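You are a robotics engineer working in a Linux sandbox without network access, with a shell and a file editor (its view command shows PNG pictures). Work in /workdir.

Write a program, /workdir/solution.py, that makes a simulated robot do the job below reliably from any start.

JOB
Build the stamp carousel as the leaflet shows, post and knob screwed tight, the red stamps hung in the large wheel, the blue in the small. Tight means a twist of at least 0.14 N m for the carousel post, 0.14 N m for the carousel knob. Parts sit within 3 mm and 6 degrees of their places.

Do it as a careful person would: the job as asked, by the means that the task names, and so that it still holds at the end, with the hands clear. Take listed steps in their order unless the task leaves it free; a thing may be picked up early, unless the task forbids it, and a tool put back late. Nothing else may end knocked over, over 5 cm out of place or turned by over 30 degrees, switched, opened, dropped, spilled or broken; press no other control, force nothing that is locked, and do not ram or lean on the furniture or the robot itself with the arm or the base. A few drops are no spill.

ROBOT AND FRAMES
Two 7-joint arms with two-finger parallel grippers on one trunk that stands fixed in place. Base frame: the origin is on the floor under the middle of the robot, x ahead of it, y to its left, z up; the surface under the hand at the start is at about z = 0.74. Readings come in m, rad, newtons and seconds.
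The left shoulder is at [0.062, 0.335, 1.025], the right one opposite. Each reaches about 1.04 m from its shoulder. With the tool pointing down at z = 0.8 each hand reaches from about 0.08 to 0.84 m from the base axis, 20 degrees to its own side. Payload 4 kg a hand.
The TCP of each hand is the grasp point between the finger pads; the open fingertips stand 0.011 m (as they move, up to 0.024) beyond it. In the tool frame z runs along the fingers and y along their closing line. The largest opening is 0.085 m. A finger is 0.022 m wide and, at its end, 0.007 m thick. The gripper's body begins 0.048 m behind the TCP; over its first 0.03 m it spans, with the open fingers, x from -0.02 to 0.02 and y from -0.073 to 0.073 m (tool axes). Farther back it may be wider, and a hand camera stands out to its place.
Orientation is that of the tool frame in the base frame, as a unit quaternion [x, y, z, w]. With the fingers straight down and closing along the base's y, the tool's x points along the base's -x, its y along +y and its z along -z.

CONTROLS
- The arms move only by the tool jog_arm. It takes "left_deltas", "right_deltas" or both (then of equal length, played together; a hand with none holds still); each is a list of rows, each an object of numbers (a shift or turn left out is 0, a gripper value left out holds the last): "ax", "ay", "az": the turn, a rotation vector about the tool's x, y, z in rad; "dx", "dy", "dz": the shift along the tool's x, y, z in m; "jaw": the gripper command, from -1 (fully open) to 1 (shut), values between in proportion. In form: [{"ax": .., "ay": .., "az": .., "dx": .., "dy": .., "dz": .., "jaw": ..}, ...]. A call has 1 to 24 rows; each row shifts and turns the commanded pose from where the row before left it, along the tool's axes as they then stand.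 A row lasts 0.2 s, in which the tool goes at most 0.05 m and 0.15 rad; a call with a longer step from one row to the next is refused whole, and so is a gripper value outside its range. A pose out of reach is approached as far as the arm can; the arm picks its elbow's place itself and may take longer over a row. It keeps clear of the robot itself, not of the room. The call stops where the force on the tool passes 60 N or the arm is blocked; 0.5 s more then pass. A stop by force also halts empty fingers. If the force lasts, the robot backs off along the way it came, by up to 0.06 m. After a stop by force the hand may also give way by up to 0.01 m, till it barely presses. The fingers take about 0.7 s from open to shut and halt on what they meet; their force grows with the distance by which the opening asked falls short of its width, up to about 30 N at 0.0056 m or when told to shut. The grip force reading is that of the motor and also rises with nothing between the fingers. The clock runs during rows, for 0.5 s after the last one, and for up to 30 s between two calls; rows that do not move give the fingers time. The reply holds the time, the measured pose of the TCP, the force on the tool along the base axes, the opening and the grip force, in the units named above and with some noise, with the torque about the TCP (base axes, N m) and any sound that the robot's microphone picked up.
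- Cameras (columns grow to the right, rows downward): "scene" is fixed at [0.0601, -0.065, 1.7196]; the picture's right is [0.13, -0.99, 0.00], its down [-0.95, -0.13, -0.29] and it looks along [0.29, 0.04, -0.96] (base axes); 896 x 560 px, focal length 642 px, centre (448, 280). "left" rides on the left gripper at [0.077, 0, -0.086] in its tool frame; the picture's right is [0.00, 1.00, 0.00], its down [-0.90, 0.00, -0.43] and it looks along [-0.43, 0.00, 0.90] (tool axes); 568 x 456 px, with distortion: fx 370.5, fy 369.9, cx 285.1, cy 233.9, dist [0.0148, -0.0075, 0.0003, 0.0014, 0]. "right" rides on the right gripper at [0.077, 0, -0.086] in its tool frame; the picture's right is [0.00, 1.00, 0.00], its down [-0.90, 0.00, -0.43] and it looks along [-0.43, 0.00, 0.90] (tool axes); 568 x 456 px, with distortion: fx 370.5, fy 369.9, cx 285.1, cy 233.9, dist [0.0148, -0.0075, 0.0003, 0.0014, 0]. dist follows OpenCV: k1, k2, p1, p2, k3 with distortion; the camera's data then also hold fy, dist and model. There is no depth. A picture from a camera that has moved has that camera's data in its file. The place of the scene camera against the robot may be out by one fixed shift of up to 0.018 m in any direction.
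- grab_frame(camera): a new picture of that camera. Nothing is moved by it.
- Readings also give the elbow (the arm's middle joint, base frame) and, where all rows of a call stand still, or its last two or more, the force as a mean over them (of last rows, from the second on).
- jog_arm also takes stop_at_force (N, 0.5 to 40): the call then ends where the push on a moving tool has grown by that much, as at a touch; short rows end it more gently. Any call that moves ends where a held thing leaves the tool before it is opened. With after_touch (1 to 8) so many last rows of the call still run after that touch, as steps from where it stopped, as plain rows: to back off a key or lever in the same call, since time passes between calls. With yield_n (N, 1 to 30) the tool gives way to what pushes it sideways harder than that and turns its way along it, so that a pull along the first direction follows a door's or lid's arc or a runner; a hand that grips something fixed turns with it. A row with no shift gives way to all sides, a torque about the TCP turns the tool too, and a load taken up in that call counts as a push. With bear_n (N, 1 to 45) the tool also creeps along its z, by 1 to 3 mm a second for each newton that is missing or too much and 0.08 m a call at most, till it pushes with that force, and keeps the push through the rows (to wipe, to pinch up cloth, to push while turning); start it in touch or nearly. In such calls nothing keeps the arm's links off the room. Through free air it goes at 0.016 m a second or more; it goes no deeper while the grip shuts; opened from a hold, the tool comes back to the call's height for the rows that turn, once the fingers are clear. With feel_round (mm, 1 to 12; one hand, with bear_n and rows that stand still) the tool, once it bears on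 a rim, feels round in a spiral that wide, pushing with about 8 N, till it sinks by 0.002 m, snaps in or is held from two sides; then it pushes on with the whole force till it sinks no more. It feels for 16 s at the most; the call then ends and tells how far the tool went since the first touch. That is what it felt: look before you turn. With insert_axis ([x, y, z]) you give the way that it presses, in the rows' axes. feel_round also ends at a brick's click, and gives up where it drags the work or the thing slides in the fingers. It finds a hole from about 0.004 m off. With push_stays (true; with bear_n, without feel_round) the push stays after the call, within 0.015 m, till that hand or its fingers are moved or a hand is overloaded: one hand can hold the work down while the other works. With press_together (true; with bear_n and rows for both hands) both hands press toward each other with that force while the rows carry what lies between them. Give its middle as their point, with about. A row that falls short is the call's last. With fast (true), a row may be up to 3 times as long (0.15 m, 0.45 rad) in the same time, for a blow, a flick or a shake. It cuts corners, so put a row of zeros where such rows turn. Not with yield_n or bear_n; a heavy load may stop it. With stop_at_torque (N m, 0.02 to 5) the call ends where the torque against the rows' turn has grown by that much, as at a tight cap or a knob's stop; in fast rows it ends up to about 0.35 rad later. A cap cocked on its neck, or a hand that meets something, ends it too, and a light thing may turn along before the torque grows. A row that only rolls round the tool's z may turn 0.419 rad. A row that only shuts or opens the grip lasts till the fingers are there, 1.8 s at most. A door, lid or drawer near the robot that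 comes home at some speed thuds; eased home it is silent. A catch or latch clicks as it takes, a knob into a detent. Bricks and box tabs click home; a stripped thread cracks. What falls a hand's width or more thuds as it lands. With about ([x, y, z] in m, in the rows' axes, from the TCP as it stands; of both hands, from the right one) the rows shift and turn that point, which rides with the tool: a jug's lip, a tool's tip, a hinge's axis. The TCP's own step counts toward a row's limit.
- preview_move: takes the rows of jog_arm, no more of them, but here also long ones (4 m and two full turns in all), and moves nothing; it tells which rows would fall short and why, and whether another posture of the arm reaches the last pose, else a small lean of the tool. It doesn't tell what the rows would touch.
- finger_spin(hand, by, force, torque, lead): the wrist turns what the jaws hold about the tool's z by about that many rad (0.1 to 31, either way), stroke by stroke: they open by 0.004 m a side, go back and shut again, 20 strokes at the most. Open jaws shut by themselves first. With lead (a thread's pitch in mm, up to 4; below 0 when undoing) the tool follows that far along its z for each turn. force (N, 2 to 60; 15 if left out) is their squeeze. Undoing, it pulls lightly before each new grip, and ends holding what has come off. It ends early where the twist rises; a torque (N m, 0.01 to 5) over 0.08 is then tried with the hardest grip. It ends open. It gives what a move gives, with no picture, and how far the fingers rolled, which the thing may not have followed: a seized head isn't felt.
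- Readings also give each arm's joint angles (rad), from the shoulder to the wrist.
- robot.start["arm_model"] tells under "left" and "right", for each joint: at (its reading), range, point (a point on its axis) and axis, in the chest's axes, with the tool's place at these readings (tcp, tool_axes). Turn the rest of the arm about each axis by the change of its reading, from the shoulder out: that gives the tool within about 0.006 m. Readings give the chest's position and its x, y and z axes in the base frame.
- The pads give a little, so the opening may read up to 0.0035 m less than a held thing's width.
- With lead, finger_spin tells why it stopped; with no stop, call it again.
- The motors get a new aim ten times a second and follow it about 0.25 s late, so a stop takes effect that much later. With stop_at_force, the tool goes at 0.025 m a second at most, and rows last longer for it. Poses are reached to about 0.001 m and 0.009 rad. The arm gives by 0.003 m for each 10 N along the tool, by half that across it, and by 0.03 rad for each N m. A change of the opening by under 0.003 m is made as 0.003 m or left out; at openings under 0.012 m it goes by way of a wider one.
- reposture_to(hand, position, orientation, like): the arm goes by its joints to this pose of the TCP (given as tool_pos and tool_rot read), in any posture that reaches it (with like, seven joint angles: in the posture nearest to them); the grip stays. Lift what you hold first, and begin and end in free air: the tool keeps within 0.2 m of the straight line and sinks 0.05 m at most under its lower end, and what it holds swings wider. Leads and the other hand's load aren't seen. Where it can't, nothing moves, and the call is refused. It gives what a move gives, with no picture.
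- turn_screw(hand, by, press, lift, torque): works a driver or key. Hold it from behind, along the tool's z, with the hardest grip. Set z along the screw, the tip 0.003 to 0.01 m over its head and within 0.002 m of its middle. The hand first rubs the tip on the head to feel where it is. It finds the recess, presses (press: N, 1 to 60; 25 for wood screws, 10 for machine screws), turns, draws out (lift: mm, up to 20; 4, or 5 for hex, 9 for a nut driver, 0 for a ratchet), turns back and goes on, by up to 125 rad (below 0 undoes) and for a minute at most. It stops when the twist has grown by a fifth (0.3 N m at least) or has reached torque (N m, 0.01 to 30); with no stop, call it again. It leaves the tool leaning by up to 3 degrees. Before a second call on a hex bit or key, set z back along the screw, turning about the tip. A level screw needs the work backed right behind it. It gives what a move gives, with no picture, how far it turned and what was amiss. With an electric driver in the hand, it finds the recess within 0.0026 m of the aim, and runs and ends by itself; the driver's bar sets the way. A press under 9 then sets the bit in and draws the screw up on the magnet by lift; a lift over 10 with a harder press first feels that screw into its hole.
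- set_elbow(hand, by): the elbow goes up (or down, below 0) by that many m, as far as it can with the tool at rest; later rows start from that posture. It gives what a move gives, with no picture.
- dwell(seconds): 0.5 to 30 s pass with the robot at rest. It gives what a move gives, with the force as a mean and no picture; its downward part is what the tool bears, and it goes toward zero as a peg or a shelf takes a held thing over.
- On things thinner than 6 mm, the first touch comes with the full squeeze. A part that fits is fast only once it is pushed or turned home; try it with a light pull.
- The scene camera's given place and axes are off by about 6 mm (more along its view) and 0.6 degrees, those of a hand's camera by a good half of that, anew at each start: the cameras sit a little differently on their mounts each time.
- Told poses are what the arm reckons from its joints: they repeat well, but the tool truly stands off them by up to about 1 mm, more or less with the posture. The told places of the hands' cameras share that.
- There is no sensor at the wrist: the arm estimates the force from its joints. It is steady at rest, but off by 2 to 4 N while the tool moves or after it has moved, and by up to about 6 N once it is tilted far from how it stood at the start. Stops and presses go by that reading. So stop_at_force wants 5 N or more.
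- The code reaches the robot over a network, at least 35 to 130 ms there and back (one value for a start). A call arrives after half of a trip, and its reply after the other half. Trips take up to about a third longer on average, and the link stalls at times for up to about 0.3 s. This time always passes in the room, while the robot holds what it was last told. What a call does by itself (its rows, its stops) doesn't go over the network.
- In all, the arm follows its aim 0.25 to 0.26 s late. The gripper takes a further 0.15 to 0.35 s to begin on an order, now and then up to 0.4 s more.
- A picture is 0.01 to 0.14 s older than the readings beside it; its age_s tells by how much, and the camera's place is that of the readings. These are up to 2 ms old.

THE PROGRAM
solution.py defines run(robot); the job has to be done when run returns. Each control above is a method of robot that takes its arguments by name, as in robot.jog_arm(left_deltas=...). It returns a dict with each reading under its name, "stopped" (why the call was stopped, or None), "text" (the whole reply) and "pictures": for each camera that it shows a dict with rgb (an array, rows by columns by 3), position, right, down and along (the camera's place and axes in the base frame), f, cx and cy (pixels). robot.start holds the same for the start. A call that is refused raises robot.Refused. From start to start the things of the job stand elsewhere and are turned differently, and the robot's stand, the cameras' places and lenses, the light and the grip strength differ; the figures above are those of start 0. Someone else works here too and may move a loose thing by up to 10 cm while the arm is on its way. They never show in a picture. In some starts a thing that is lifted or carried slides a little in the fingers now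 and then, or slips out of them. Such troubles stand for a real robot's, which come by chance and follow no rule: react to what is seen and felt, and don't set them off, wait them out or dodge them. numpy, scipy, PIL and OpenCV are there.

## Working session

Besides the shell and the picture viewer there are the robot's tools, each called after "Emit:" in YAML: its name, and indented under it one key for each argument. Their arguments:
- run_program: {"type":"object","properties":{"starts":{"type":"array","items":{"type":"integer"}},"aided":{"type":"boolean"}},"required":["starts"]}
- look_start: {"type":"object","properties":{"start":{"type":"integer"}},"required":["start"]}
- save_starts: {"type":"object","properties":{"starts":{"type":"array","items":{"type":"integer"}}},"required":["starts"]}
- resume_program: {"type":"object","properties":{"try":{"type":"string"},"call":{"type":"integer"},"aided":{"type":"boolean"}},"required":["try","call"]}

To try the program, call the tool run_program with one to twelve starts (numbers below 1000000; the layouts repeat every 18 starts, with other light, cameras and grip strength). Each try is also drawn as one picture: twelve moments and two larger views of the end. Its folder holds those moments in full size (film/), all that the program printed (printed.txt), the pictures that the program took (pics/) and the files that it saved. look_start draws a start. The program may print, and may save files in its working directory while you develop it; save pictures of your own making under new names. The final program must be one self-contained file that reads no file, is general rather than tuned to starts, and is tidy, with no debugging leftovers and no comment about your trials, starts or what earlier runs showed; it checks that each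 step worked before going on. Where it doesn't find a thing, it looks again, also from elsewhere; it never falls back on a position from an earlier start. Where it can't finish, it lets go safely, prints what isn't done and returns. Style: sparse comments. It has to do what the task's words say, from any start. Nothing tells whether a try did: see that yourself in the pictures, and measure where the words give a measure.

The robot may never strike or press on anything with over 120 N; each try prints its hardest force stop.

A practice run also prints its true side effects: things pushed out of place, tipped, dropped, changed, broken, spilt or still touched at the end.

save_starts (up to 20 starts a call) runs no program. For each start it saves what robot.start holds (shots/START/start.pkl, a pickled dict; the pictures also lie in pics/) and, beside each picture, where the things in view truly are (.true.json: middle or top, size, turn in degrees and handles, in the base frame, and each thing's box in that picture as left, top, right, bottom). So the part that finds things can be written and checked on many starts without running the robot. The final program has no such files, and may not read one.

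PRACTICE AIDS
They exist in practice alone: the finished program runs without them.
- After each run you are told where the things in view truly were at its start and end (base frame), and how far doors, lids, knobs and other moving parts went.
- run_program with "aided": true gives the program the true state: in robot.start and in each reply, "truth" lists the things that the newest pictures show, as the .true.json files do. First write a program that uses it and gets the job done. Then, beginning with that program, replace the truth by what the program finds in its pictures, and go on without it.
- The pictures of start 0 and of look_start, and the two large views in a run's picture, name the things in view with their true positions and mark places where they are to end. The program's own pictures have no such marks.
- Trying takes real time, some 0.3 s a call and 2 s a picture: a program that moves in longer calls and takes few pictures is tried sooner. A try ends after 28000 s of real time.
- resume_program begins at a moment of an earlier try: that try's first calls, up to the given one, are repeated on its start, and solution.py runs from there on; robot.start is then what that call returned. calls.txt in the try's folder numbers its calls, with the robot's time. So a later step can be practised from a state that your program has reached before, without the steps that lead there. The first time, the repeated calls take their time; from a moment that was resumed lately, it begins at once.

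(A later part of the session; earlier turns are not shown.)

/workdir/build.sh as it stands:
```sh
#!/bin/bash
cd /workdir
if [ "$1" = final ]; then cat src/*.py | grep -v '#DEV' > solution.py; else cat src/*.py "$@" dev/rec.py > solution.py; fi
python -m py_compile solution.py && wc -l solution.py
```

```bash
cd /workdir && ls && ./build.sh && wc -l src/*.py solution.py && cat src/1_shapes.py src/2_vision.py
```

```text
__pycache__
build.sh
crop.py
dev
mont.py
pics
runs
shots
solution.py
src
start0
t1.py
t2.py
t3.py
t4.py
view
1486 solution.py
   190 src/1_shapes.py
   247 src/2_vision.py
   169 src/3_arm.py
   159 src/4_scene.py
   400 src/5_job.py
   285 src/6_build.py
  1486 solution.py
  2936 total
"""Builds the stamp carousel: washer, large wheel, red stamps, post, washer, small wheel, blue stamps, knob.

The parts are found by fitting their outlines to the hand cameras' pictures, which also
calibrates the cameras. A pose of a hand is (x, y, z, yaw, tilt); its fingers always close level.
"""
import contextlib
import copy
import functools
import itertools

import cv2
import numpy as np
from scipy.ndimage import gaussian_filter1d
from scipy.spatial.transform import Rotation

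log = lambda *a: None #DEV
MM = 0.001
UP = np.array([0.0, 0.0, 1.0])
TABLE = 0.74
MAT_HALF, MAT_THICKNESS, MAT_FROM_BASE = np.array([0.15, 0.30]), 0.009, np.array([-0.02, 0.0, 0.0])
LEAFLET_WIDTH, LEAFLET_TOP, LEAFLET_LEAN = 0.42, 0.28, np.radians(26)
PEG_HEIGHT = 0.008
PITCH = 1.25  # of the threads, in mm a turn


def stamp_shape(tint, foot):
    return [(tint, [(11, 44), (11, 56), (7, 62)]), ('plain', [(4.5, 17), (4.5, 44)]),
            ('plain', [(foot - 1, 0), (foot, 2.5), (foot, 13), (4.5, 17)])]


# Convex pieces of revolution: a tint and a profile of (radius, height) in mm. The first is the one looked for.
SHAPES = {
    'red': stamp_shape('red', 14),
    'blue': stamp_shape('blue', 12),
    'washer': [('brass', [(14, 0), (14, 5)])],
    'knob': [('dark', [(10, 16), (15, 19), (15, 29), (9, 33)]), ('brass', [(8, 0), (8, 16)])],
    'post': [('brass', [(12.5, 50), (12.5, 65)]), ('steel', [(8, 0), (8, 50)]), ('steel', [(8, 65), (8, 76)]),
             ('steel', [(5, 76), (5, 103), (4, 114)])],
    'large': [('light', [(75, 0), (75, 6.5)]), ('steel', [(15, 5), (15, 22)])],
    'small': [('light', [(53, 0), (53, 6.5)]), ('steel', [(15, 5), (15, 22)])],
    'base': [('dark', [(55, 0), (55, 10), (9, 26)]), ('steel', [(9, 26), (9, 80)]),
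             ('steel', [(5, 80), (5, 108), (4, 120)])],
    'peg': [('plain', [(10, 0), (10, 8)]), ('plain', [(4, 8), (4, 20)])],
    'cup': [('plain', [(16, 0), (16, 14)])],
    'mat': [],
}
PARTS = {'large': 1, 'small': 1, 'red': 6, 'blue': 4, 'washer': 2, 'post': 1, 'knob': 1}
NAMES = {'large': 'large wheel', 'small': 'small wheel', 'red': 'red stamp', 'blue': 'blue stamp', 'washer': 'washer',
         'post': 'post', 'knob': 'knob'}
WHEELS = {'large': (75, 60, 6), 'small': (53, 38, 4)}  # radius and slot circle in mm, number of slots
LYING = {'red': (93, 75, 60), 'blue': (91, 75, 60), 'knob': (71, 95, 118, 150, 180), 'post': (85,)}  # degrees of tilt
# How each material differs from its surroundings, in the logarithms of red, green and blue.
TINTS = {'red': (1, -1, 0), 'blue': (-1, 0, 1), 'brass': (0.5, 0.5, -1), 'mat': (-1, 0, 1),
         'light': (0.3, 0.3, 0.4), 'dark': (-0.4, -0.35, -0.25), 'plain': (0, 0, 0), 'steel': (0, 0, 0)}
TRUST = {'plain': 0.6, 'steel': 0.15}


def turn(vector):
    return Rotation.from_rotvec(vector).as_matrix()


def spin(angle):
    return turn(angle * UP)


def heading(angle):
    return np.array([np.cos(angle), np.sin(angle), 0.0])


def bearing(v):
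    return np.arctan2(v[1], v[0])


def unit(v):
    return v / (np.linalg.norm(v, axis=-1, keepdims=True) + 1e-12)


def wrap(angle, period=2 * np.pi):
    return (angle + period / 2) % period - period / 2


def apart(a, b):
    return np.hypot(a[0] - b[0], a[1] - b[1])


def arc(radius, z, angles):
    """Points in metres and outward normals, side by side."""
    c, s, one = np.cos(angles), np.sin(angles), np.ones(len(angles))
    return np.c_[radius * MM * c, radius * MM * s, z * MM * one, c, s, 0 * one]


def circle(count):
    return np.arange(count) * 2 * np.pi / count


def wheel_edges(radius, pitch, slots):
    side = np.linspace(pitch + 2, radius - 6, 3)
    sector = np.vstack([arc(radius, 6.5, np.linspace(10 / radius, 2 * np.pi / slots - 10 / radius, 16)),
                        arc(5.5, 5, np.linspace(np.pi / 2, 3 * np.pi / 2, 7)) * [1, 1, 1, -1, -1, 1] + [pitch * MM, 0, 0, 0, 0, 0],
                        [(x * MM, k * 5.5 * MM, 5 * MM, 0, -k, 0) for x in side for k in (-1, 1)]])
    rim = np.vstack([(sector.reshape(-1, 3) @ spin(a).T).reshape(-1, 6) for a in circle(slots)])
    return [('light', rim), ('dark', arc(5.5, 22, circle(16)))]


def mat_edges():
    x, y = MAT_HALF
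    return [('mat', np.array([(k * x, v, 0, k, 0, 0) for k in (-1, 1) for v in np.arange(0.01 - y, y, 0.01)]
                             + [(u, k * y, 0, 0, k, 0) for k in (-1, 1) for u in np.arange(0.01 - x, x, 0.01)]))]


EDGES = {'mat': mat_edges(), **{kind: wheel_edges(*size) for kind, size in WHEELS.items()}}
HULLS = {kind: [np.vstack([arc(r, z, circle(int(32 + r)))[:, :3] for r, z in profile]) for _, profile in pieces]
         for kind, pieces in SHAPES.items()}
CYLINDERS = {kind: MM * np.array([(max(p)[0], p[0][1], p[-1][1]) for _, p in pieces]).reshape(-1, 3)
             for kind, pieces in SHAPES.items()}
MARKS = {kind: MM * np.mean([z for r, z in pieces[0][1] if r == max(pieces[0][1])[0]]) if pieces else 0.0
         for kind, pieces in SHAPES.items()}


class Thing:
    """A part or fixture; its origin is the middle of its underside."""

    def __init__(self, kind, o, R=None):
        self.kind, self.o, self.R = kind, np.array(o, float), np.eye(3) if R is None else R
        self.loose = kind in PARTS

    def place(self, points):
        return points @ self.R.T + self.o

    def at(self, height):
        return self.o + height * self.axis

    @property
    def axis(self):
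        return self.R[:, 2]

    @property
    def tilt(self):
        return np.arccos(np.clip(self.R[2, 2], -1, 1))

    @property
    def yaw(self):
        return bearing(self.R[:, 0])

    @property
    def mark(self):
        return self.at(MARKS[self.kind])

    @property
    def points(self):
        return self.place(np.vstack(HULLS[self.kind]))

    @property
    def bottom(self):
        return self.points[:, 2].min()

    @property
    def top(self):
        return self.points[:, 2].max()

    @property
    def radius(self):
        return CYLINDERS[self.kind][:, 0].max()

    def seen_from(self, p, R):
        return Thing(self.kind, (self.o - p) @ R, R.T @ self.R)

    def shift(self, twist, pivot):
        R = turn(twist[3:])
        self.o, self.R = pivot + R @ (self.o - pivot) + twist[:3], R @ self.R


def solids(things):
    """The things as cylinders: origins, axes, and (radius, bottom, top)."""
    counts = [len(CYLINDERS[t.kind]) for t in things]
    return (np.repeat(np.reshape([t.o for t in things], (-1, 3)), counts, 0),
            np.repeat(np.reshape([t.axis for t in things], (-1, 3)), counts, 0),
            np.vstack([np.zeros((0, 3))] + [CYLINDERS[t.kind] for t in things]))


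def tip_depth(opening):
    return MM * (np.sqrt(57.1 ** 2 - (opening / 2 / MM - 5.6) ** 2) - 32.8)


def finger_boxes(opening):
    """(x0, x1, y0, y1, z0, z1) in the tool frame, in metres."""
    h, t = opening / 2 / MM, tip_depth(opening) / MM
    half = np.array([(-11, 11, h, h + 7, t - 38, t), (-11, 11, h, h + 14, t - 38, t - 7),
                     (-19, 19, h - 2, h + 32, t - 58, t - 36), (-20, 20, 0, max(h + 35, 69), -70, t - 56)])
    return MM * np.vstack([half, half * [1, 1, -1, -1, 1, 1]])


# ---------------------------------------------------------------- pictures

class View:
    """A hand camera's picture; its pose follows the arm's calibration."""

    def __init__(self, picture, arm):
        self.rgb = picture['rgb']
        self.arm, self.tool, self.opening = arm, (arm.p - arm.bias, arm.R), arm.opening
        axes = Rotation.from_matrix(np.array([picture[k] for k in ('right', 'down', 'along')])).as_matrix()
        self.told = np.array(picture['position']), axes
        self.f = np.array([picture['f'], picture.get('fy', picture['f'])])
        self.centre = np.array([picture['cx'], picture['cy']]) - 0.5
        self.dist = np.array(picture.get('dist', np.zeros(5)), float)
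        self.nudge = np.zeros(6)
        self.update()

    def update(self):
        twist = self.arm.eye + self.nudge
        self.C, self.R = self.told[0] + self.arm.bias + twist[:3] @ self.told[1], turn(twist[3:]).T @ self.told[1]
        covered = np.zeros(self.rgb.shape[:2], np.uint8)
        for box in finger_boxes(self.opening):
            corners = np.array(list(itertools.product(*box.reshape(3, 2)))) @ self.tool[1].T + self.tool[0] + self.arm.bias
            cv2.fillConvexPoly(covered, cv2.convexHull(self.project(corners).astype(np.int32)), 1)
        covered[[0, -1]] = covered[:, [0, -1]] = 1
        self.clear = cv2.dilate(covered, np.ones((11, 11))) == 0

    def project(self, points):
        c = (points - self.C) @ self.R.T
        x, y = (c[..., :2] / np.maximum(c[..., 2:], 0.01)).T
        k1, k2, p1, p2, k3 = self.dist
        r = np.minimum(x * x + y * y, 2.0)
        gain = 1 + r * (k1 + r * (k2 + r * k3))
        bent = [x * gain + 2 * p1 * x * y + p2 * (r + 2 * x * x), y * gain + p1 * (r + 2 * y * y) + 2 * p2 * x * y]
        return np.stack(bent, -1) * self.f + self.centre

    def sees(self, points):
        u, v = np.clip(self.project(points), 0, np.array(self.clear.shape[::-1]) - 1).astype(int).T
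        return self.clear[v, u] & ((points - self.C) @ self.R[2] > 0.03)

    def plan(self, tint, z, corner, size, cell):
        """One tint as seen on the level plane z, rows along x and columns along y, and where it is seen."""
        K = np.array([[self.f[0], 0, self.centre[0]], [0, self.f[1], self.centre[1]], [0, 0, 1]])
        H = K @ self.R @ np.c_[[0, cell, 0], [cell, 0, 0], np.r_[corner, z] - self.C]
        shape = tuple(int(s / cell) for s in size[::-1])
        layers = np.dstack([np.log(self.rgb + np.float32(12)) @ np.float32(TINTS[tint]), self.clear.astype(np.float32)])
        flat = cv2.warpPerspective(layers, H, shape, flags=cv2.INTER_LINEAR | cv2.WARP_INVERSE_MAP, borderMode=cv2.BORDER_REPLICATE)
        ahead = H[2, 0] * np.arange(shape[0]) + H[2, 1] * np.arange(shape[1])[:, None] + H[2, 2] > 0.03
        return flat[..., 0], (flat[..., 1] > 0.99) & ahead


def outline(view, thing):
    """Yields stretches of the outline: points, their outward normals in the picture, tint, piece."""
    for piece, hull in enumerate(HULLS[thing.kind]):
        if piece == 0 and thing.kind in WHEELS:
            continue
        points = thing.place(hull)
        uv = view.project(points)
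        order = cv2.convexHull(uv.astype(np.float32), returnPoints=False)[:, 0]
        order = np.r_[order, order[0]]
        steps = np.diff(uv[order], axis=0)
        run = np.r_[0, np.cumsum(np.hypot(*steps.T))]
        marks = np.linspace(0, run[-1], int(np.clip(run[-1] / 3, 8, 120)), endpoint=False)
        side = np.minimum(np.searchsorted(run, marks, 'right'), len(steps)) - 1
        yield (np.stack([np.interp(marks, run, c) for c in points[order].T], 1), unit(steps[side, ::-1] * [1, -1]),
               SHAPES[thing.kind][piece][0], piece)
    for piece, (tint, edge) in enumerate(EDGES.get(thing.kind, [])):
        points, normals = thing.place(edge[:, :3]), edge[:, 3:] @ thing.R.T
        far = (tint == 'dark') | ((unit(view.C - points) * normals).sum(1) < 0.03)
        points, normals = points[far], normals[far]
        along = view.project(points + 1e-4 * np.cross(thing.axis, normals)) - view.project(points)
        yield points, unit(along[:, ::-1] * [-1, 1]), tint, piece


def hidden(points, camera, origins, axes, sizes, margin):
    """For each point and cylinder, whether the cylinder stands between the point and the camera."""
    start, way = points[:, None] - origins, (camera - points)[:, None]
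    height, climb = (start * axes).sum(2), (way * axes).sum(2) + 1e-12
    start, way = start - height[..., None] * axes, way - climb[..., None] * axes
    ends = (sizes[:, 1] - margin / 2 - height) / climb, (sizes[:, 2] + margin / 2 - height) / climb
    near, far = np.maximum(np.minimum(*ends), 0), np.minimum(np.maximum(*ends), 1)
    closest = np.clip(-(start * way).sum(2) / ((way * way).sum(2) + 1e-12), near, far)
    return (near < far) & (np.linalg.norm(start + closest[..., None] * way, axis=2) < sizes[:, 0] + margin)


def find_edges(view, uv, normals, tints, reach):
    """Searches along the normals; gives each edge's offset in pixels and its strength from 0 to 1."""
    steps = np.arange(-reach - 4, reach + 4.01, 0.5)
    profile = 0.0
    for side in (-1, 0, 1):
        grid = ((uv + side * normals[:, ::-1] * [1, -1])[:, None] + steps[:, None] * normals[:, None]).astype(np.float32)
        profile = profile + cv2.remap(view.rgb, grid, None, cv2.INTER_LINEAR, borderMode=cv2.BORDER_REPLICATE) / 3
    fall = -gaussian_filter1d(np.log(profile + 12), 2, axis=1, order=1)
    score = np.where(tints.any(1)[:, None], (fall * tints[:, None]).sum(2), 0.6 * np.linalg.norm(fall, axis=2))
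    rows = np.arange(len(uv))
    best = np.argmax(score * np.exp(-0.5 * (steps / reach) ** 2) * (abs(steps) <= reach), 1)
    slope = gaussian_filter1d(profile, 2, axis=1, order=1)
    slope = (slope * unit(slope[rows, best])[:, None]).sum(2)
    window = np.clip(best[:, None] + np.arange(-3, 4), 1, len(steps) - 2)
    peak = window[rows, np.argmax(slope[rows[:, None], window], 1)]
    a, b, c = (slope[rows, peak + k] for k in (-1, 0, 1))
    offset = steps[peak] + 0.25 * np.clip((a - c) / np.minimum(a - 2 * b + c, -1e-6), -1, 1)
    return offset, np.clip((score[rows, best] - 0.008) / 0.02, 0, 1) * (b >= a) * (b >= c)


class Match:
    """The edges found within reach (mm) of a thing's outline in one view."""

    def __init__(self, view, thing, others, reach):
        self.view, self.shown = view, 0.0
        if thing.kind != 'mat' and not 0.03 < (thing.mark - view.C) @ view.R[2] < 0.6:
            return
        stretches = list(outline(view, thing))
        points, normals = (np.vstack([s[k] for s in stretches]) for k in (0, 1))
        counts = [len(s[0]) for s in stretches]
        piece = np.repeat([s[3] for s in stretches], counts)
        keep = view.sees(points) & (np.linalg.norm(points - view.C, axis=1) < 0.6)
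        if keep.sum() < 8:
            return
        own = hidden(points, view.C, *solids([thing]), 0.7 * MM) & (piece[:, None] != np.arange(len(SHAPES[thing.kind])))
        keep &= ~(own[:, 1:] if thing.kind in WHEELS else own).any(1)
        keep[keep] = ~hidden(points[keep], view.C, *others, 2 * MM).any(1)
        if keep.sum() < 8:
            return
        self.shown = keep[piece == 0].mean()
        self.points, self.normals, self.piece = points[keep], normals[keep], piece[keep]
        self.trust = np.repeat([TRUST.get(s[2], 1.0) for s in stretches], counts)[keep]
        tints = np.repeat([TINTS[s[2]] for s in stretches], counts, 0)[keep]
        self.reach = max(2, round(reach * MM * view.f[0] / np.linalg.norm(self.points - view.C, axis=1).mean()))
        self.offset, self.strength = find_edges(view, view.project(self.points), self.normals, tints, self.reach)

    def gradient(self, pivot):
        """How the outline moves along its normals, in pixels, for a twist of the thing about the pivot."""
        c = (self.points - self.view.C) @ self.view.R.T
        n = self.normals * self.view.f
        g = (np.c_[n, -(n * c[:, :2]).sum(1) / c[:, 2]] / c[:, 2:]) @ self.view.R
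        return np.c_[g, np.cross(self.points - pivot, g)]


def match(thing, views, others, reach):
    return [m for m in (Match(view, thing, others, reach) for view in views) if m.shown > 0]


def support(matches):
    """The share of the outline that lies on edges."""
    hits = sum(m.trust @ (m.strength * np.exp(-(m.offset / m.reach) ** 2)) for m in matches)
    return hits / (sum(m.trust.sum() for m in matches) + 10)


def solve(J, matches, so_far):
    """A robust step for unknowns of unit prior spread."""
    offset = np.concatenate([m.offset for m in matches])
    weight = np.concatenate([m.strength * m.trust for m in matches])
    reach = np.concatenate([np.full(len(m.offset), m.reach) for m in matches])
    step = np.zeros(len(so_far))
    for share in (1, 0.65, 0.45, 0.3):
        w = weight / (1 + ((offset - J @ step) / (share * reach)) ** 2) ** 2
        step = np.linalg.solve((J.T * w) @ J + np.eye(len(step)), J.T @ (w * offset) - so_far)
    return step


def slack(xy=0.0, z=0.0, tilt=0.0, yaw=0.0):
    return np.diag([xy, xy, z, tilt, tilt, yaw])


TIPPED = slack(xy=0.005, z=0.003, tilt=0.15, yaw=0.15)


def standing(kind):
    return slack(xy=0.005, yaw=0.1 * (kind in EDGES))


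def fit(thing, views, others, freedom, reaches, pivot=None):
    """A copy of the thing moved onto the edges, with its support and the share of it that is in view."""
    thing, so_far = copy.copy(thing), np.zeros(freedom.shape[1])
    pivot = thing.mark if pivot is None else pivot
    for reach in reaches:
        matches = match(thing, views, others, reach)
        if matches:
            step = solve(np.vstack([m.gradient(pivot) for m in matches]) @ freedom, matches, so_far)
            so_far += step
            thing.shift(freedom @ step, pivot)
    matches = match(thing, views, others, 1.2)
    thing.support, thing.shown = support(matches), sum(m.shown for m in matches)
    return thing


def refit(thing, views, others, shifts=()):
    """Like fit, for a part that rests as before; it also tries from the given shifts and, for a wheel, turned."""
    turns = np.arange(-4, 4) * np.pi / 4 / WHEELS[thing.kind][2] if thing.kind in WHEELS else [0]
    freedom = slack(xy=0.002, yaw=0.08 * (thing.kind in WHEELS or thing.tilt > 0.25))
    best = fit(thing, views, others, freedom, (3, 2, 1.2))
    for shift, angle in itertools.product(shifts, turns):
        if best.support > 0.62:
            break
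        start = copy.copy(thing)
        start.shift(np.r_[shift[:2], 0, 0, 0, angle], thing.mark)
        best = max(best, fit(start, views, others, freedom, (5, 3, 1.2)), key=lambda t: t.support)
    return best


def nearest_views(views, point, count):
    return sorted(views, key=lambda v: np.linalg.norm(v.C - point) + (not v.sees(point[None])[0]))[:count]


def calibrate(arm, views, things, reaches):
    """Adjusts the arm's camera and the things' places together."""
    spread = np.r_[np.repeat([0.004, 0.008], 3), np.tile(np.repeat([0.0003, 0.0006], 3), len(views)),
                   np.concatenate([np.diag(standing(t.kind)) for t in things])]
    first = 6 + 6 * len(views)
    so_far = np.r_[arm.eye, np.concatenate([v.nudge for v in views]), np.zeros(6 * len(things))] / (spread + 1e-12)
    for reach in reaches:
        rows, matches = [], []
        for i, thing in enumerate(things):
            for m in match(thing, views, solids([t for t in things if t is not thing]), reach):
                J, k = np.zeros((len(m.points), len(spread))), 6 + 6 * views.index(m.view)
                J[:, first + 6 * i:first + 6 * i + 6] = m.gradient(thing.o)
                J[:, :6] = J[:, k:k + 6] = -(m.gradient(m.view.C).reshape(-1, 3) @ m.view.R.T).reshape(-1, 6)
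                rows.append(J * spread)
                matches.append(m)
        step = solve(np.vstack(rows), matches, so_far)
        so_far += step
        step = step * spread
        arm.eye = arm.eye + step[:6]
        for view, nudge in zip(views, step[6:first].reshape(-1, 6)):
            view.nudge += nudge
            view.update()
        for thing, twist in zip(things, step[first:].reshape(-1, 6)):
            thing.shift(twist, thing.o)


def round_spots(view, kind, ground):
    """Discs of the kind's tint and size in the picture: (score, point)."""
    tint, radius, z = SHAPES[kind][0][0], CYLINDERS[kind][0, 0], ground + MARKS[kind]
    cell, corner = max(radius / 18, 0.0016), view.C[:2] - 0.42
    flat, seen = view.plan(tint, z, corner, (0.84, 0.84), cell)
    gx, gy = np.gradient(cv2.GaussianBlur(flat, None, 1.4))
    gain = seen / np.sqrt(gx ** 2 + gy ** 2 + np.float32(0.04) ** 2)
    n = int(radius / cell) + 4
    x, y = np.mgrid[-n:n + 1, -n:n + 1]
    r = np.hypot(x, y) + 1e-6
    ring = np.exp(-0.5 * (r - radius / cell - 0.4) ** 2)
    ring /= ring.sum()
    score = -cv2.filter2D(gx * gain, -1, ring * x / r) - cv2.filter2D(gy * gain, -1, ring * y / r)
    peaks = np.argwhere((score > 0.3) & (score == cv2.dilate(score, np.ones((n, n)))))
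    return [(score[i, j], np.r_[corner + cell * np.array([i, j]), z]) for i, j in peaks]
```

```bash
cd /workdir && cat src/3_arm.py src/4_scene.py
```

```text
# ---------------------------------------------------------------- arms

TIP, PLAY = 0.024, 0.012  # the gripping fingertips beyond the TCP; what the fingers open by


class Mishap(Exception):
    """A step went wrong and may be tried again."""


def frame(pose):
    """Tool axes. At yaw 0 the camera is on the robot's side; a positive tilt lifts it."""
    return spin(pose[3]) @ turn([0, np.pi + pose[4], 0])


def pose_at(point, in_tool, yaw, tilt):
    """The pose that brings a point of the tool frame to a point of the room."""
    return np.r_[point - frame([0, 0, 0, yaw, tilt]) @ in_tool, yaw, tilt]


def raised(pose, by):
    return pose + [0, 0, by, 0, 0]


def level(pose, z):
    return raised(pose, z - pose[2])


def between(start, path, stride, swing):
    for goal in path:
        gap = goal - start
        count = int(np.ceil(max(np.linalg.norm(gap[:3]) / stride, np.hypot(*gap[3:]) / swing, 1)))
        yield from np.linspace(start, goal, count + 1)[1:]
        start = goal


def yaws_like(yaw, period):
    """All yaws that a wrist might have which equal the given one but for whole periods."""
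    return yaw % period + period * np.arange(-int(7 / period) - 1, int(7 / period) + 1)


def jaw(opening):
    return float(np.clip(1 - opening / 0.0425, -1, 1))


class Arm:
    WRIST, REACH = 0.31, 0.715

    def __init__(self, robot, side):
        self.robot, self.side, self.sign = robot, side, 1 if side == 'left' else -1
        self.shoulder = np.add(robot.start['chest position'], robot.start['arm_model'][side]['point'][1])
        self.home = np.array([0.38, 0.50 * self.sign, 1.08, 1.9 * self.sign, 0.0])
        self.eye, self.bias = np.zeros(6), np.zeros(3)  # errors of the camera's mount and of the arm's own reckoning
        self.held = self.hold = None  # the part in the fingers, and its pose in the tool frame
        self.read(robot.start, resync=True)

    def read(self, reply, resync=False):
        self.p = reply[self.side + '_tool_pos'] + self.bias
        self.R = Rotation.from_quat(reply[self.side + '_tool_rot']).as_matrix()
        self.opening = reply[self.side + '_opening']
        self.reply = reply #DEV
        if resync:
            # The last joint tells which full turn the yaw is on.
            yaw = bearing(self.p - self.WRIST * self.R[:, 2] - self.shoulder) + self.sign * (np.pi - reply[self.side + '_joint angles'][6])
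            yaw += wrap(bearing(self.R[:, 1]) - np.pi / 2 - yaw)
            self.pose, self.aim = np.r_[self.p, yaw, np.arctan2(self.R[2, 0], -self.R[2, 2])], self.R
        if self.held:
            self.take(self.held, self.hold)
        return reply

    @property
    def dropped(self):
        return self.held is not None and self.opening < 0.006

    def take(self, thing, hold):
        self.held, self.hold = thing, hold
        thing.o, thing.R = self.p + self.R @ hold.o, self.R @ hold.R

    def offset(self, shift):
        self.bias, self.p, self.pose = self.bias + shift, self.p + shift, self.pose + np.r_[shift, 0, 0]

    def rows(self, poses):
        p, R, rows = self.pose[:3], self.aim, []
        for pose in poses:
            step = np.r_[(pose[:3] - p) @ R, Rotation.from_matrix(R.T @ frame(pose)).as_rotvec()]
            rows.append(dict(zip(('dx', 'dy', 'dz', 'ax', 'ay', 'az'), map(float, step))))
            p, R = pose[:3], frame(pose)
        return rows

    def send(self, rows, **options):
        return self.robot.jog_arm(**{self.side + '_deltas': rows}, **options)

    def jog(self, poses, opening=None, **options):
        """Plays the poses; tells whether the hand got to the last."""
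        rows = self.rows(poses)
        if opening is not None:
            rows[0]['jaw'] = jaw(opening)
        reply = self.read(self.send(rows, **options))
        self.pose, self.aim = poses[-1], frame(poses[-1])
        miss = np.linalg.norm(self.p - self.pose[:3])
        arrived = not reply['stopped'] and miss < 0.005 and np.abs(self.R - self.aim).max() < 0.04
        if 'left the tool' in (reply['stopped'] or ''):
            reply = self.robot.dwell(seconds=2)
        if not arrived or (miss > 0.002 and not options):
            log('      short', self.side, poses[-1], (self.p - self.pose[:3]) * 1000, reply[self.side + '_force'], (reply['stopped'] or '')[:75]) #DEV
            self.read(reply, resync=True)
        if self.dropped:
            raise Mishap('the %s slipped out of the fingers' % NAMES[self.held.kind])
        return arrived

    def move(self, *path, stride=0.045, opening=None, **options):
        poses = [pose for a, b in zip((self.pose, *path), path) for pose in (*between(a, [b], stride, 0.135), b)]
        return all(self.jog(poses[i:i + 24], opening, **options) for i in range(0, len(poses), 24))

    def creep(self, *path, stride=0.005):
        return self.move(*path, stride=stride, stop_at_force=8)

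    def can(self, *path):
        rows = self.rows(between(self.pose, path, 0.5, 1.2))
        try:
            return 'every row is in reach' in self.robot.preview_move(**{self.side + '_deltas': rows})
        except self.robot.Refused:
            return False

    def wrist(self, pose):
        return pose[:3] + self.WRIST * (np.cos(pose[4]) * UP + np.sin(pose[4]) * heading(pose[3])) - self.shoulder

    def stretch(self, pose):
        return abs(np.linalg.norm(self.wrist(pose)) - 0.485) / (self.REACH - 0.485)

    def strain(self, pose):
        """A rough measure of how hard the pose is to reach; above 1 it is not worth trying."""
        return max(self.stretch(pose), abs(self.sign * (pose[3] - bearing(self.wrist(pose))) - 3.0) / 2.9)

    def drawn_in(self, pose):
        """The pose, brought toward the shoulder as far as reaching it needs."""
        wrist = self.wrist(pose)
        excess = np.hypot(*wrist[:2]) - np.sqrt(self.REACH ** 2 - wrist[2] ** 2)
        return pose - np.r_[max(excess, 0) * unit(wrist[:2]), 0, 0, 0]

    def settle(self, pose):
        """Gets to the pose in spite of the joints' friction, by coming down on it anew."""
        self.move(pose, stride=0.01)
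        for _ in range(5):
            if apart(self.p, pose) < 0.4 * MM:
                break
            aim = self.pose + 0.7 * np.r_[pose[:2] - self.p[:2], 0, 0, 0]
            self.jog([raised(aim, 0.005), raised(aim, 0.005), aim])

    def feel(self, radius):
        """Bears down and feels round for a hole, then eases off sideways."""
        self.read(self.send([{}], bear_n=8, feel_round=radius), resync=True)
        log('   felt', self.p, self.reply[self.side + '_force']) #DEV
        self.read(self.send([{}] * 5, yield_n=3), resync=True)
        log('   eased', self.p, self.reply[self.side + '_force']) #DEV

    def twist(self, angle, torque):
        """Turns what is between the fingers; gives the angle rolled and whether the torque was reached."""
        reply = self.robot.finger_spin(hand=self.side, by=angle, force=15, torque=torque, lead=np.sign(angle) * PITCH)
        self.read(reply, resync=True)
        log('   spun', reply.get('fingers rolled'), reply.get('strokes'), self.p, self.opening, reply['stopped']) #DEV
        return abs(reply['fingers rolled']), 'twist' in (reply['stopped'] or '')

    def grip(self, opening):
        self.read(self.send([{'jaw': jaw(opening)}]))

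    def look(self):
        return View(self.robot.grab_frame(camera=self.side)['pictures'][self.side], self)


# ---------------------------------------------------------------- the scene

AROUND = [0.005 * heading(a) for a in circle(5)]


@functools.lru_cache
def hand_points(opening):
    """The gripper, camera and wrist as points in the tool frame."""
    body = MM * np.array([(-28, 28, -70, 70, -100, -70), (-60, -30, -22, 22, -122, -76), (58, 102, -19, 19, -118, -76),
                          (30, 80, -50, 50, -166, -136)])
    grids = [itertools.product(*(np.linspace(a, b, int(abs(b - a) / step) + 2) for a, b in box.reshape(3, 2)))
             for boxes, step in ((finger_boxes(opening), 0.007), (body, 0.012)) for box in boxes]
    wrist = [arc(42 if z > -240 else 58, z, circle(24))[:, :3] for z in range(-370, -90, 12)]
    return np.vstack([list(itertools.chain(*grids))] + wrist)


class Scene:
    def __init__(self, base):
        self.base, self.mat = base, Thing('mat', base.o + MAT_FROM_BASE)
        self.things, self.leaflet, self.lost_at = [base], None, None

    def loose(self, *kinds):
        return [t for t in self.things if t.loose and t.kind in (kinds or PARTS)]

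    def missing(self, kind):
        return PARTS[kind] - sum(t.kind == kind for t in self.things)

    @property
    def complete(self):
        return not any(map(self.missing, PARTS))

    def forget(self, thing):
        self.things.remove(thing)
        self.lost_at = thing.mark

    def without(self, *things):
        return solids([t for t in self.things if t not in things])

    def inset(self, points):
        """How far inside the mat's edge the points are."""
        return (MAT_HALF - abs((points - self.mat.o) @ self.mat.R)[..., :2]).min(-1)

    def floor(self, points):
        return self.mat.o[2] - MAT_THICKNESS * (self.inset(points) < 0)

    def leaflet_gap(self, points):
        if self.leaflet is None:
            return np.ones(np.shape(points)[:-1])
        local = (points - self.leaflet[0]) @ self.leaflet[1]
        return np.max([local[..., 2] * np.sin(LEAFLET_LEAN) - local[..., 0] * np.cos(LEAFLET_LEAN),
                       abs(local[..., 1]) - LEAFLET_WIDTH / 2 - 0.03, local[..., 2] - LEAFLET_TOP], 0)

    def gap(self, points, cylinders):
        """The least distance from the points to any thing, up to 3 cm."""
        origins, axes, sizes = cylinders
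        middle, reach = origins + axes * sizes[:, 1:].mean(1, keepdims=True), np.hypot(sizes[:, 0], sizes[:, 2] - sizes[:, 1])
        near = np.maximum(points.min(0) - middle, middle - points.max(0)).max(1) < reach + 0.03
        offset = points[:, None] - origins[near]
        height, (radius, bottom, top) = (offset * axes[near]).sum(2), sizes[near].T
        radial = np.sqrt(np.maximum((offset * offset).sum(2) - height ** 2, 0)) - radius
        distance = np.hypot(np.maximum(radial, 0), np.maximum(np.maximum(bottom - height, height - top), 0))
        return min(distance.min(initial=0.03), self.leaflet_gap(points).min())

    def gaps(self, poses, opening, hold=None, ignore=(), height=-0.002):
        """The clearance of a hand and what it holds, pose by pose; none if they are not that high over the floor."""
        shape, cylinders = hand_points(round(opening, 3)), self.without(*ignore)
        shape = shape if hold is None else np.vstack([shape, hold.points])
        for pose in poses:
            points = shape @ frame(pose).T + pose[:3]
            yield self.gap(points, cylinders) if (points[:, 2] - self.floor(points)).min() > height else 0.0

    def off_floor(self, pose):
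        """The pose, raised as far as the fingertips need to stay off the floor."""
        tips = pose[:3] + TIP * frame(pose)[:, 2]
        return raised(pose, max(0.0, self.floor(tips) + 0.0012 + 0.011 * abs(np.sin(pose[4])) - tips[2]))

    def find_leaflet(self, views):
        """Its lower edge is the straight line behind the mat where the wood ends."""
        cell, table = 0.002, self.mat.o[2] - MAT_THICKNESS
        corner = self.mat.o[:2] + [MAT_HALF[0] + 0.008, -0.45]
        plans = [view.plan('mat', table, corner, (0.16, 0.9), cell) for view in views]
        edge = sum(seen * np.tanh(np.gradient(cv2.GaussianBlur(flat, None, 1), axis=0) / 0.05) for flat, seen in plans)
        edge = (edge / (sum(seen for _, seen in plans) + 0.5)).astype(np.float32)
        lines = []
        for slope in np.arange(-0.3, 0.3, 0.005):
            shear = np.array([[1, 0, 0], [slope, 1, -slope * edge.shape[1] / 2]])
            line = cv2.warpAffine(edge, shear, edge.shape[::-1], flags=cv2.INTER_LINEAR | cv2.WARP_INVERSE_MAP)
            line = cv2.blur(line, (int(LEAFLET_WIDTH / cell), 1), borderType=cv2.BORDER_CONSTANT)
            i, j = np.unravel_index(line.argmax(), line.shape)
            lines.append((line[i, j], i + slope * (j - edge.shape[1] / 2), j, slope))
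        score, i, j, slope = max(lines)
        if score > 0.2:
            self.leaflet = np.r_[corner + cell * np.array([i, j]), table], spin(-np.arctan(slope))

    def guesses(self, kind, view, spot, tilts):
        """The resting poses that would show the part at this spot of the view."""
        for tilt, ground in itertools.product(tilts, self.mat.o[2] - np.array([0, MAT_THICKNESS])):
            yaws = circle(8) / WHEELS[kind][2] if kind in WHEELS else circle(16 if 0 < tilt < 180 else 1)
            for yaw, rest in itertools.product(yaws, (0, PEG_HEIGHT) if kind == 'washer' else (0,)):
                thing = Thing(kind, np.zeros(3), spin(yaw) @ turn([0, np.radians(tilt), 0]))
                z = ground + rest - thing.bottom + thing.mark[2]
                thing.o = view.C + (spot - view.C) * (z - view.C[2]) / (spot[2] - view.C[2]) - thing.mark
                if abs(self.floor(thing.o) - ground) < MM or abs(self.inset(thing.o)) < 0.006:
                    yield thing

    def identify(self, kind, view, spot, views):
        """The best pose for a part seen at this spot, upright or else tipped."""
        others, views = self.without(), nearest_views(views, spot, 5)

        def best(guesses, count, freedom):
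            ranked = sorted(guesses, key=lambda t: -support(match(t, views[:3], others, 3)))
            return [fit(t, views, others, freedom, (5, 3, 1.5)) for t in ranked[:count]]
        fits = best(self.guesses(kind, view, spot, [0]), 2, standing(kind))
        if max((t.support for t in fits), default=0) < 0.6:
            tipped = best(self.guesses(kind, view, spot, LYING.get(kind, [0] * (kind in WHEELS))), 4, TIPPED)
            fits += [t for t in tipped if t.tilt > 0.04 and -0.004 < t.bottom - self.floor(t.o) < 0.011]
        return max(fits, key=lambda t: t.support - 0.08 * (t.tilt > 0.01), default=None)

    def overlaps(self, thing, others):
        size = CYLINDERS[thing.kind][0, 0]
        return any(np.linalg.norm(t.mark - thing.mark) < 0.7 * (size + CYLINDERS[t.kind][0, 0]) for t in others if t.kind != 'peg')

    def detect(self, views, least=0.45):
        """Looks for the parts that are not accounted for."""
        for kind in filter(self.missing, PARTS):
            spots = sorted(((*spot, view) for view in views for spot in round_spots(view, kind, self.mat.o[2])), key=lambda s: -s[0])
            found, tried = [], []
            for _, spot, view in spots:
                known = solids([t for t in self.things + found if t.kind != 'peg'])
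                behind = spot + (spot - view.C) * (spot[2] - TABLE) / (view.C[2] - spot[2])
                if (self.inset(spot) < -0.25 or self.leaflet_gap(spot) < 0 or any(apart(spot, s) < 0.004 for s in tried)
                        or hidden(behind[None], view.C, *known, MM).any()):
                    continue
                tried.append(spot)
                thing = self.identify(kind, view, spot, views)
                log('   try', kind, round(_, 2), spot, thing and (thing.o, round(np.degrees(thing.tilt)), round(float(thing.support), 2), round(float(thing.shown), 1))) #DEV
                if thing and thing.support > least and self.leaflet_gap(thing.mark) > 0.004 and not self.overlaps(thing, self.things):
                    rivals = [t for t in found if self.overlaps(thing, [t])]
                    found = [t for t in found if t not in rivals] + [max(rivals + [thing], key=lambda t: t.support)]
                if len(tried) - len(found) > 6 or sum(t.support > 0.6 for t in found) >= self.missing(kind):
                    break
            self.things += sorted(found, key=lambda t: -t.support)[:self.missing(kind)]

    def refresh(self, views):
        """Follows loose parts that have shifted and forgets those that are gone; tells whether all are still there."""
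        count = len(self.things)
        for thing in self.loose():
            near, others = nearest_views(views, thing.mark, 3), self.without(thing)
            matches = match(thing, near, others, 2.5)
            if sum(m.shown for m in matches) > 0.7 and support(matches) < 0.4:
                seen = refit(thing, near, others, AROUND)
                log('   refresh', thing.kind, thing.o, (seen.o - thing.o) * 1000, round(support(matches), 2), round(seen.support, 2), round(seen.shown, 2)) #DEV
                if seen.support > 0.55:
                    thing.o, thing.R = seen.o, seen.R
                elif seen.support < 0.33:
                    self.forget(thing)
        return len(self.things) == count
```

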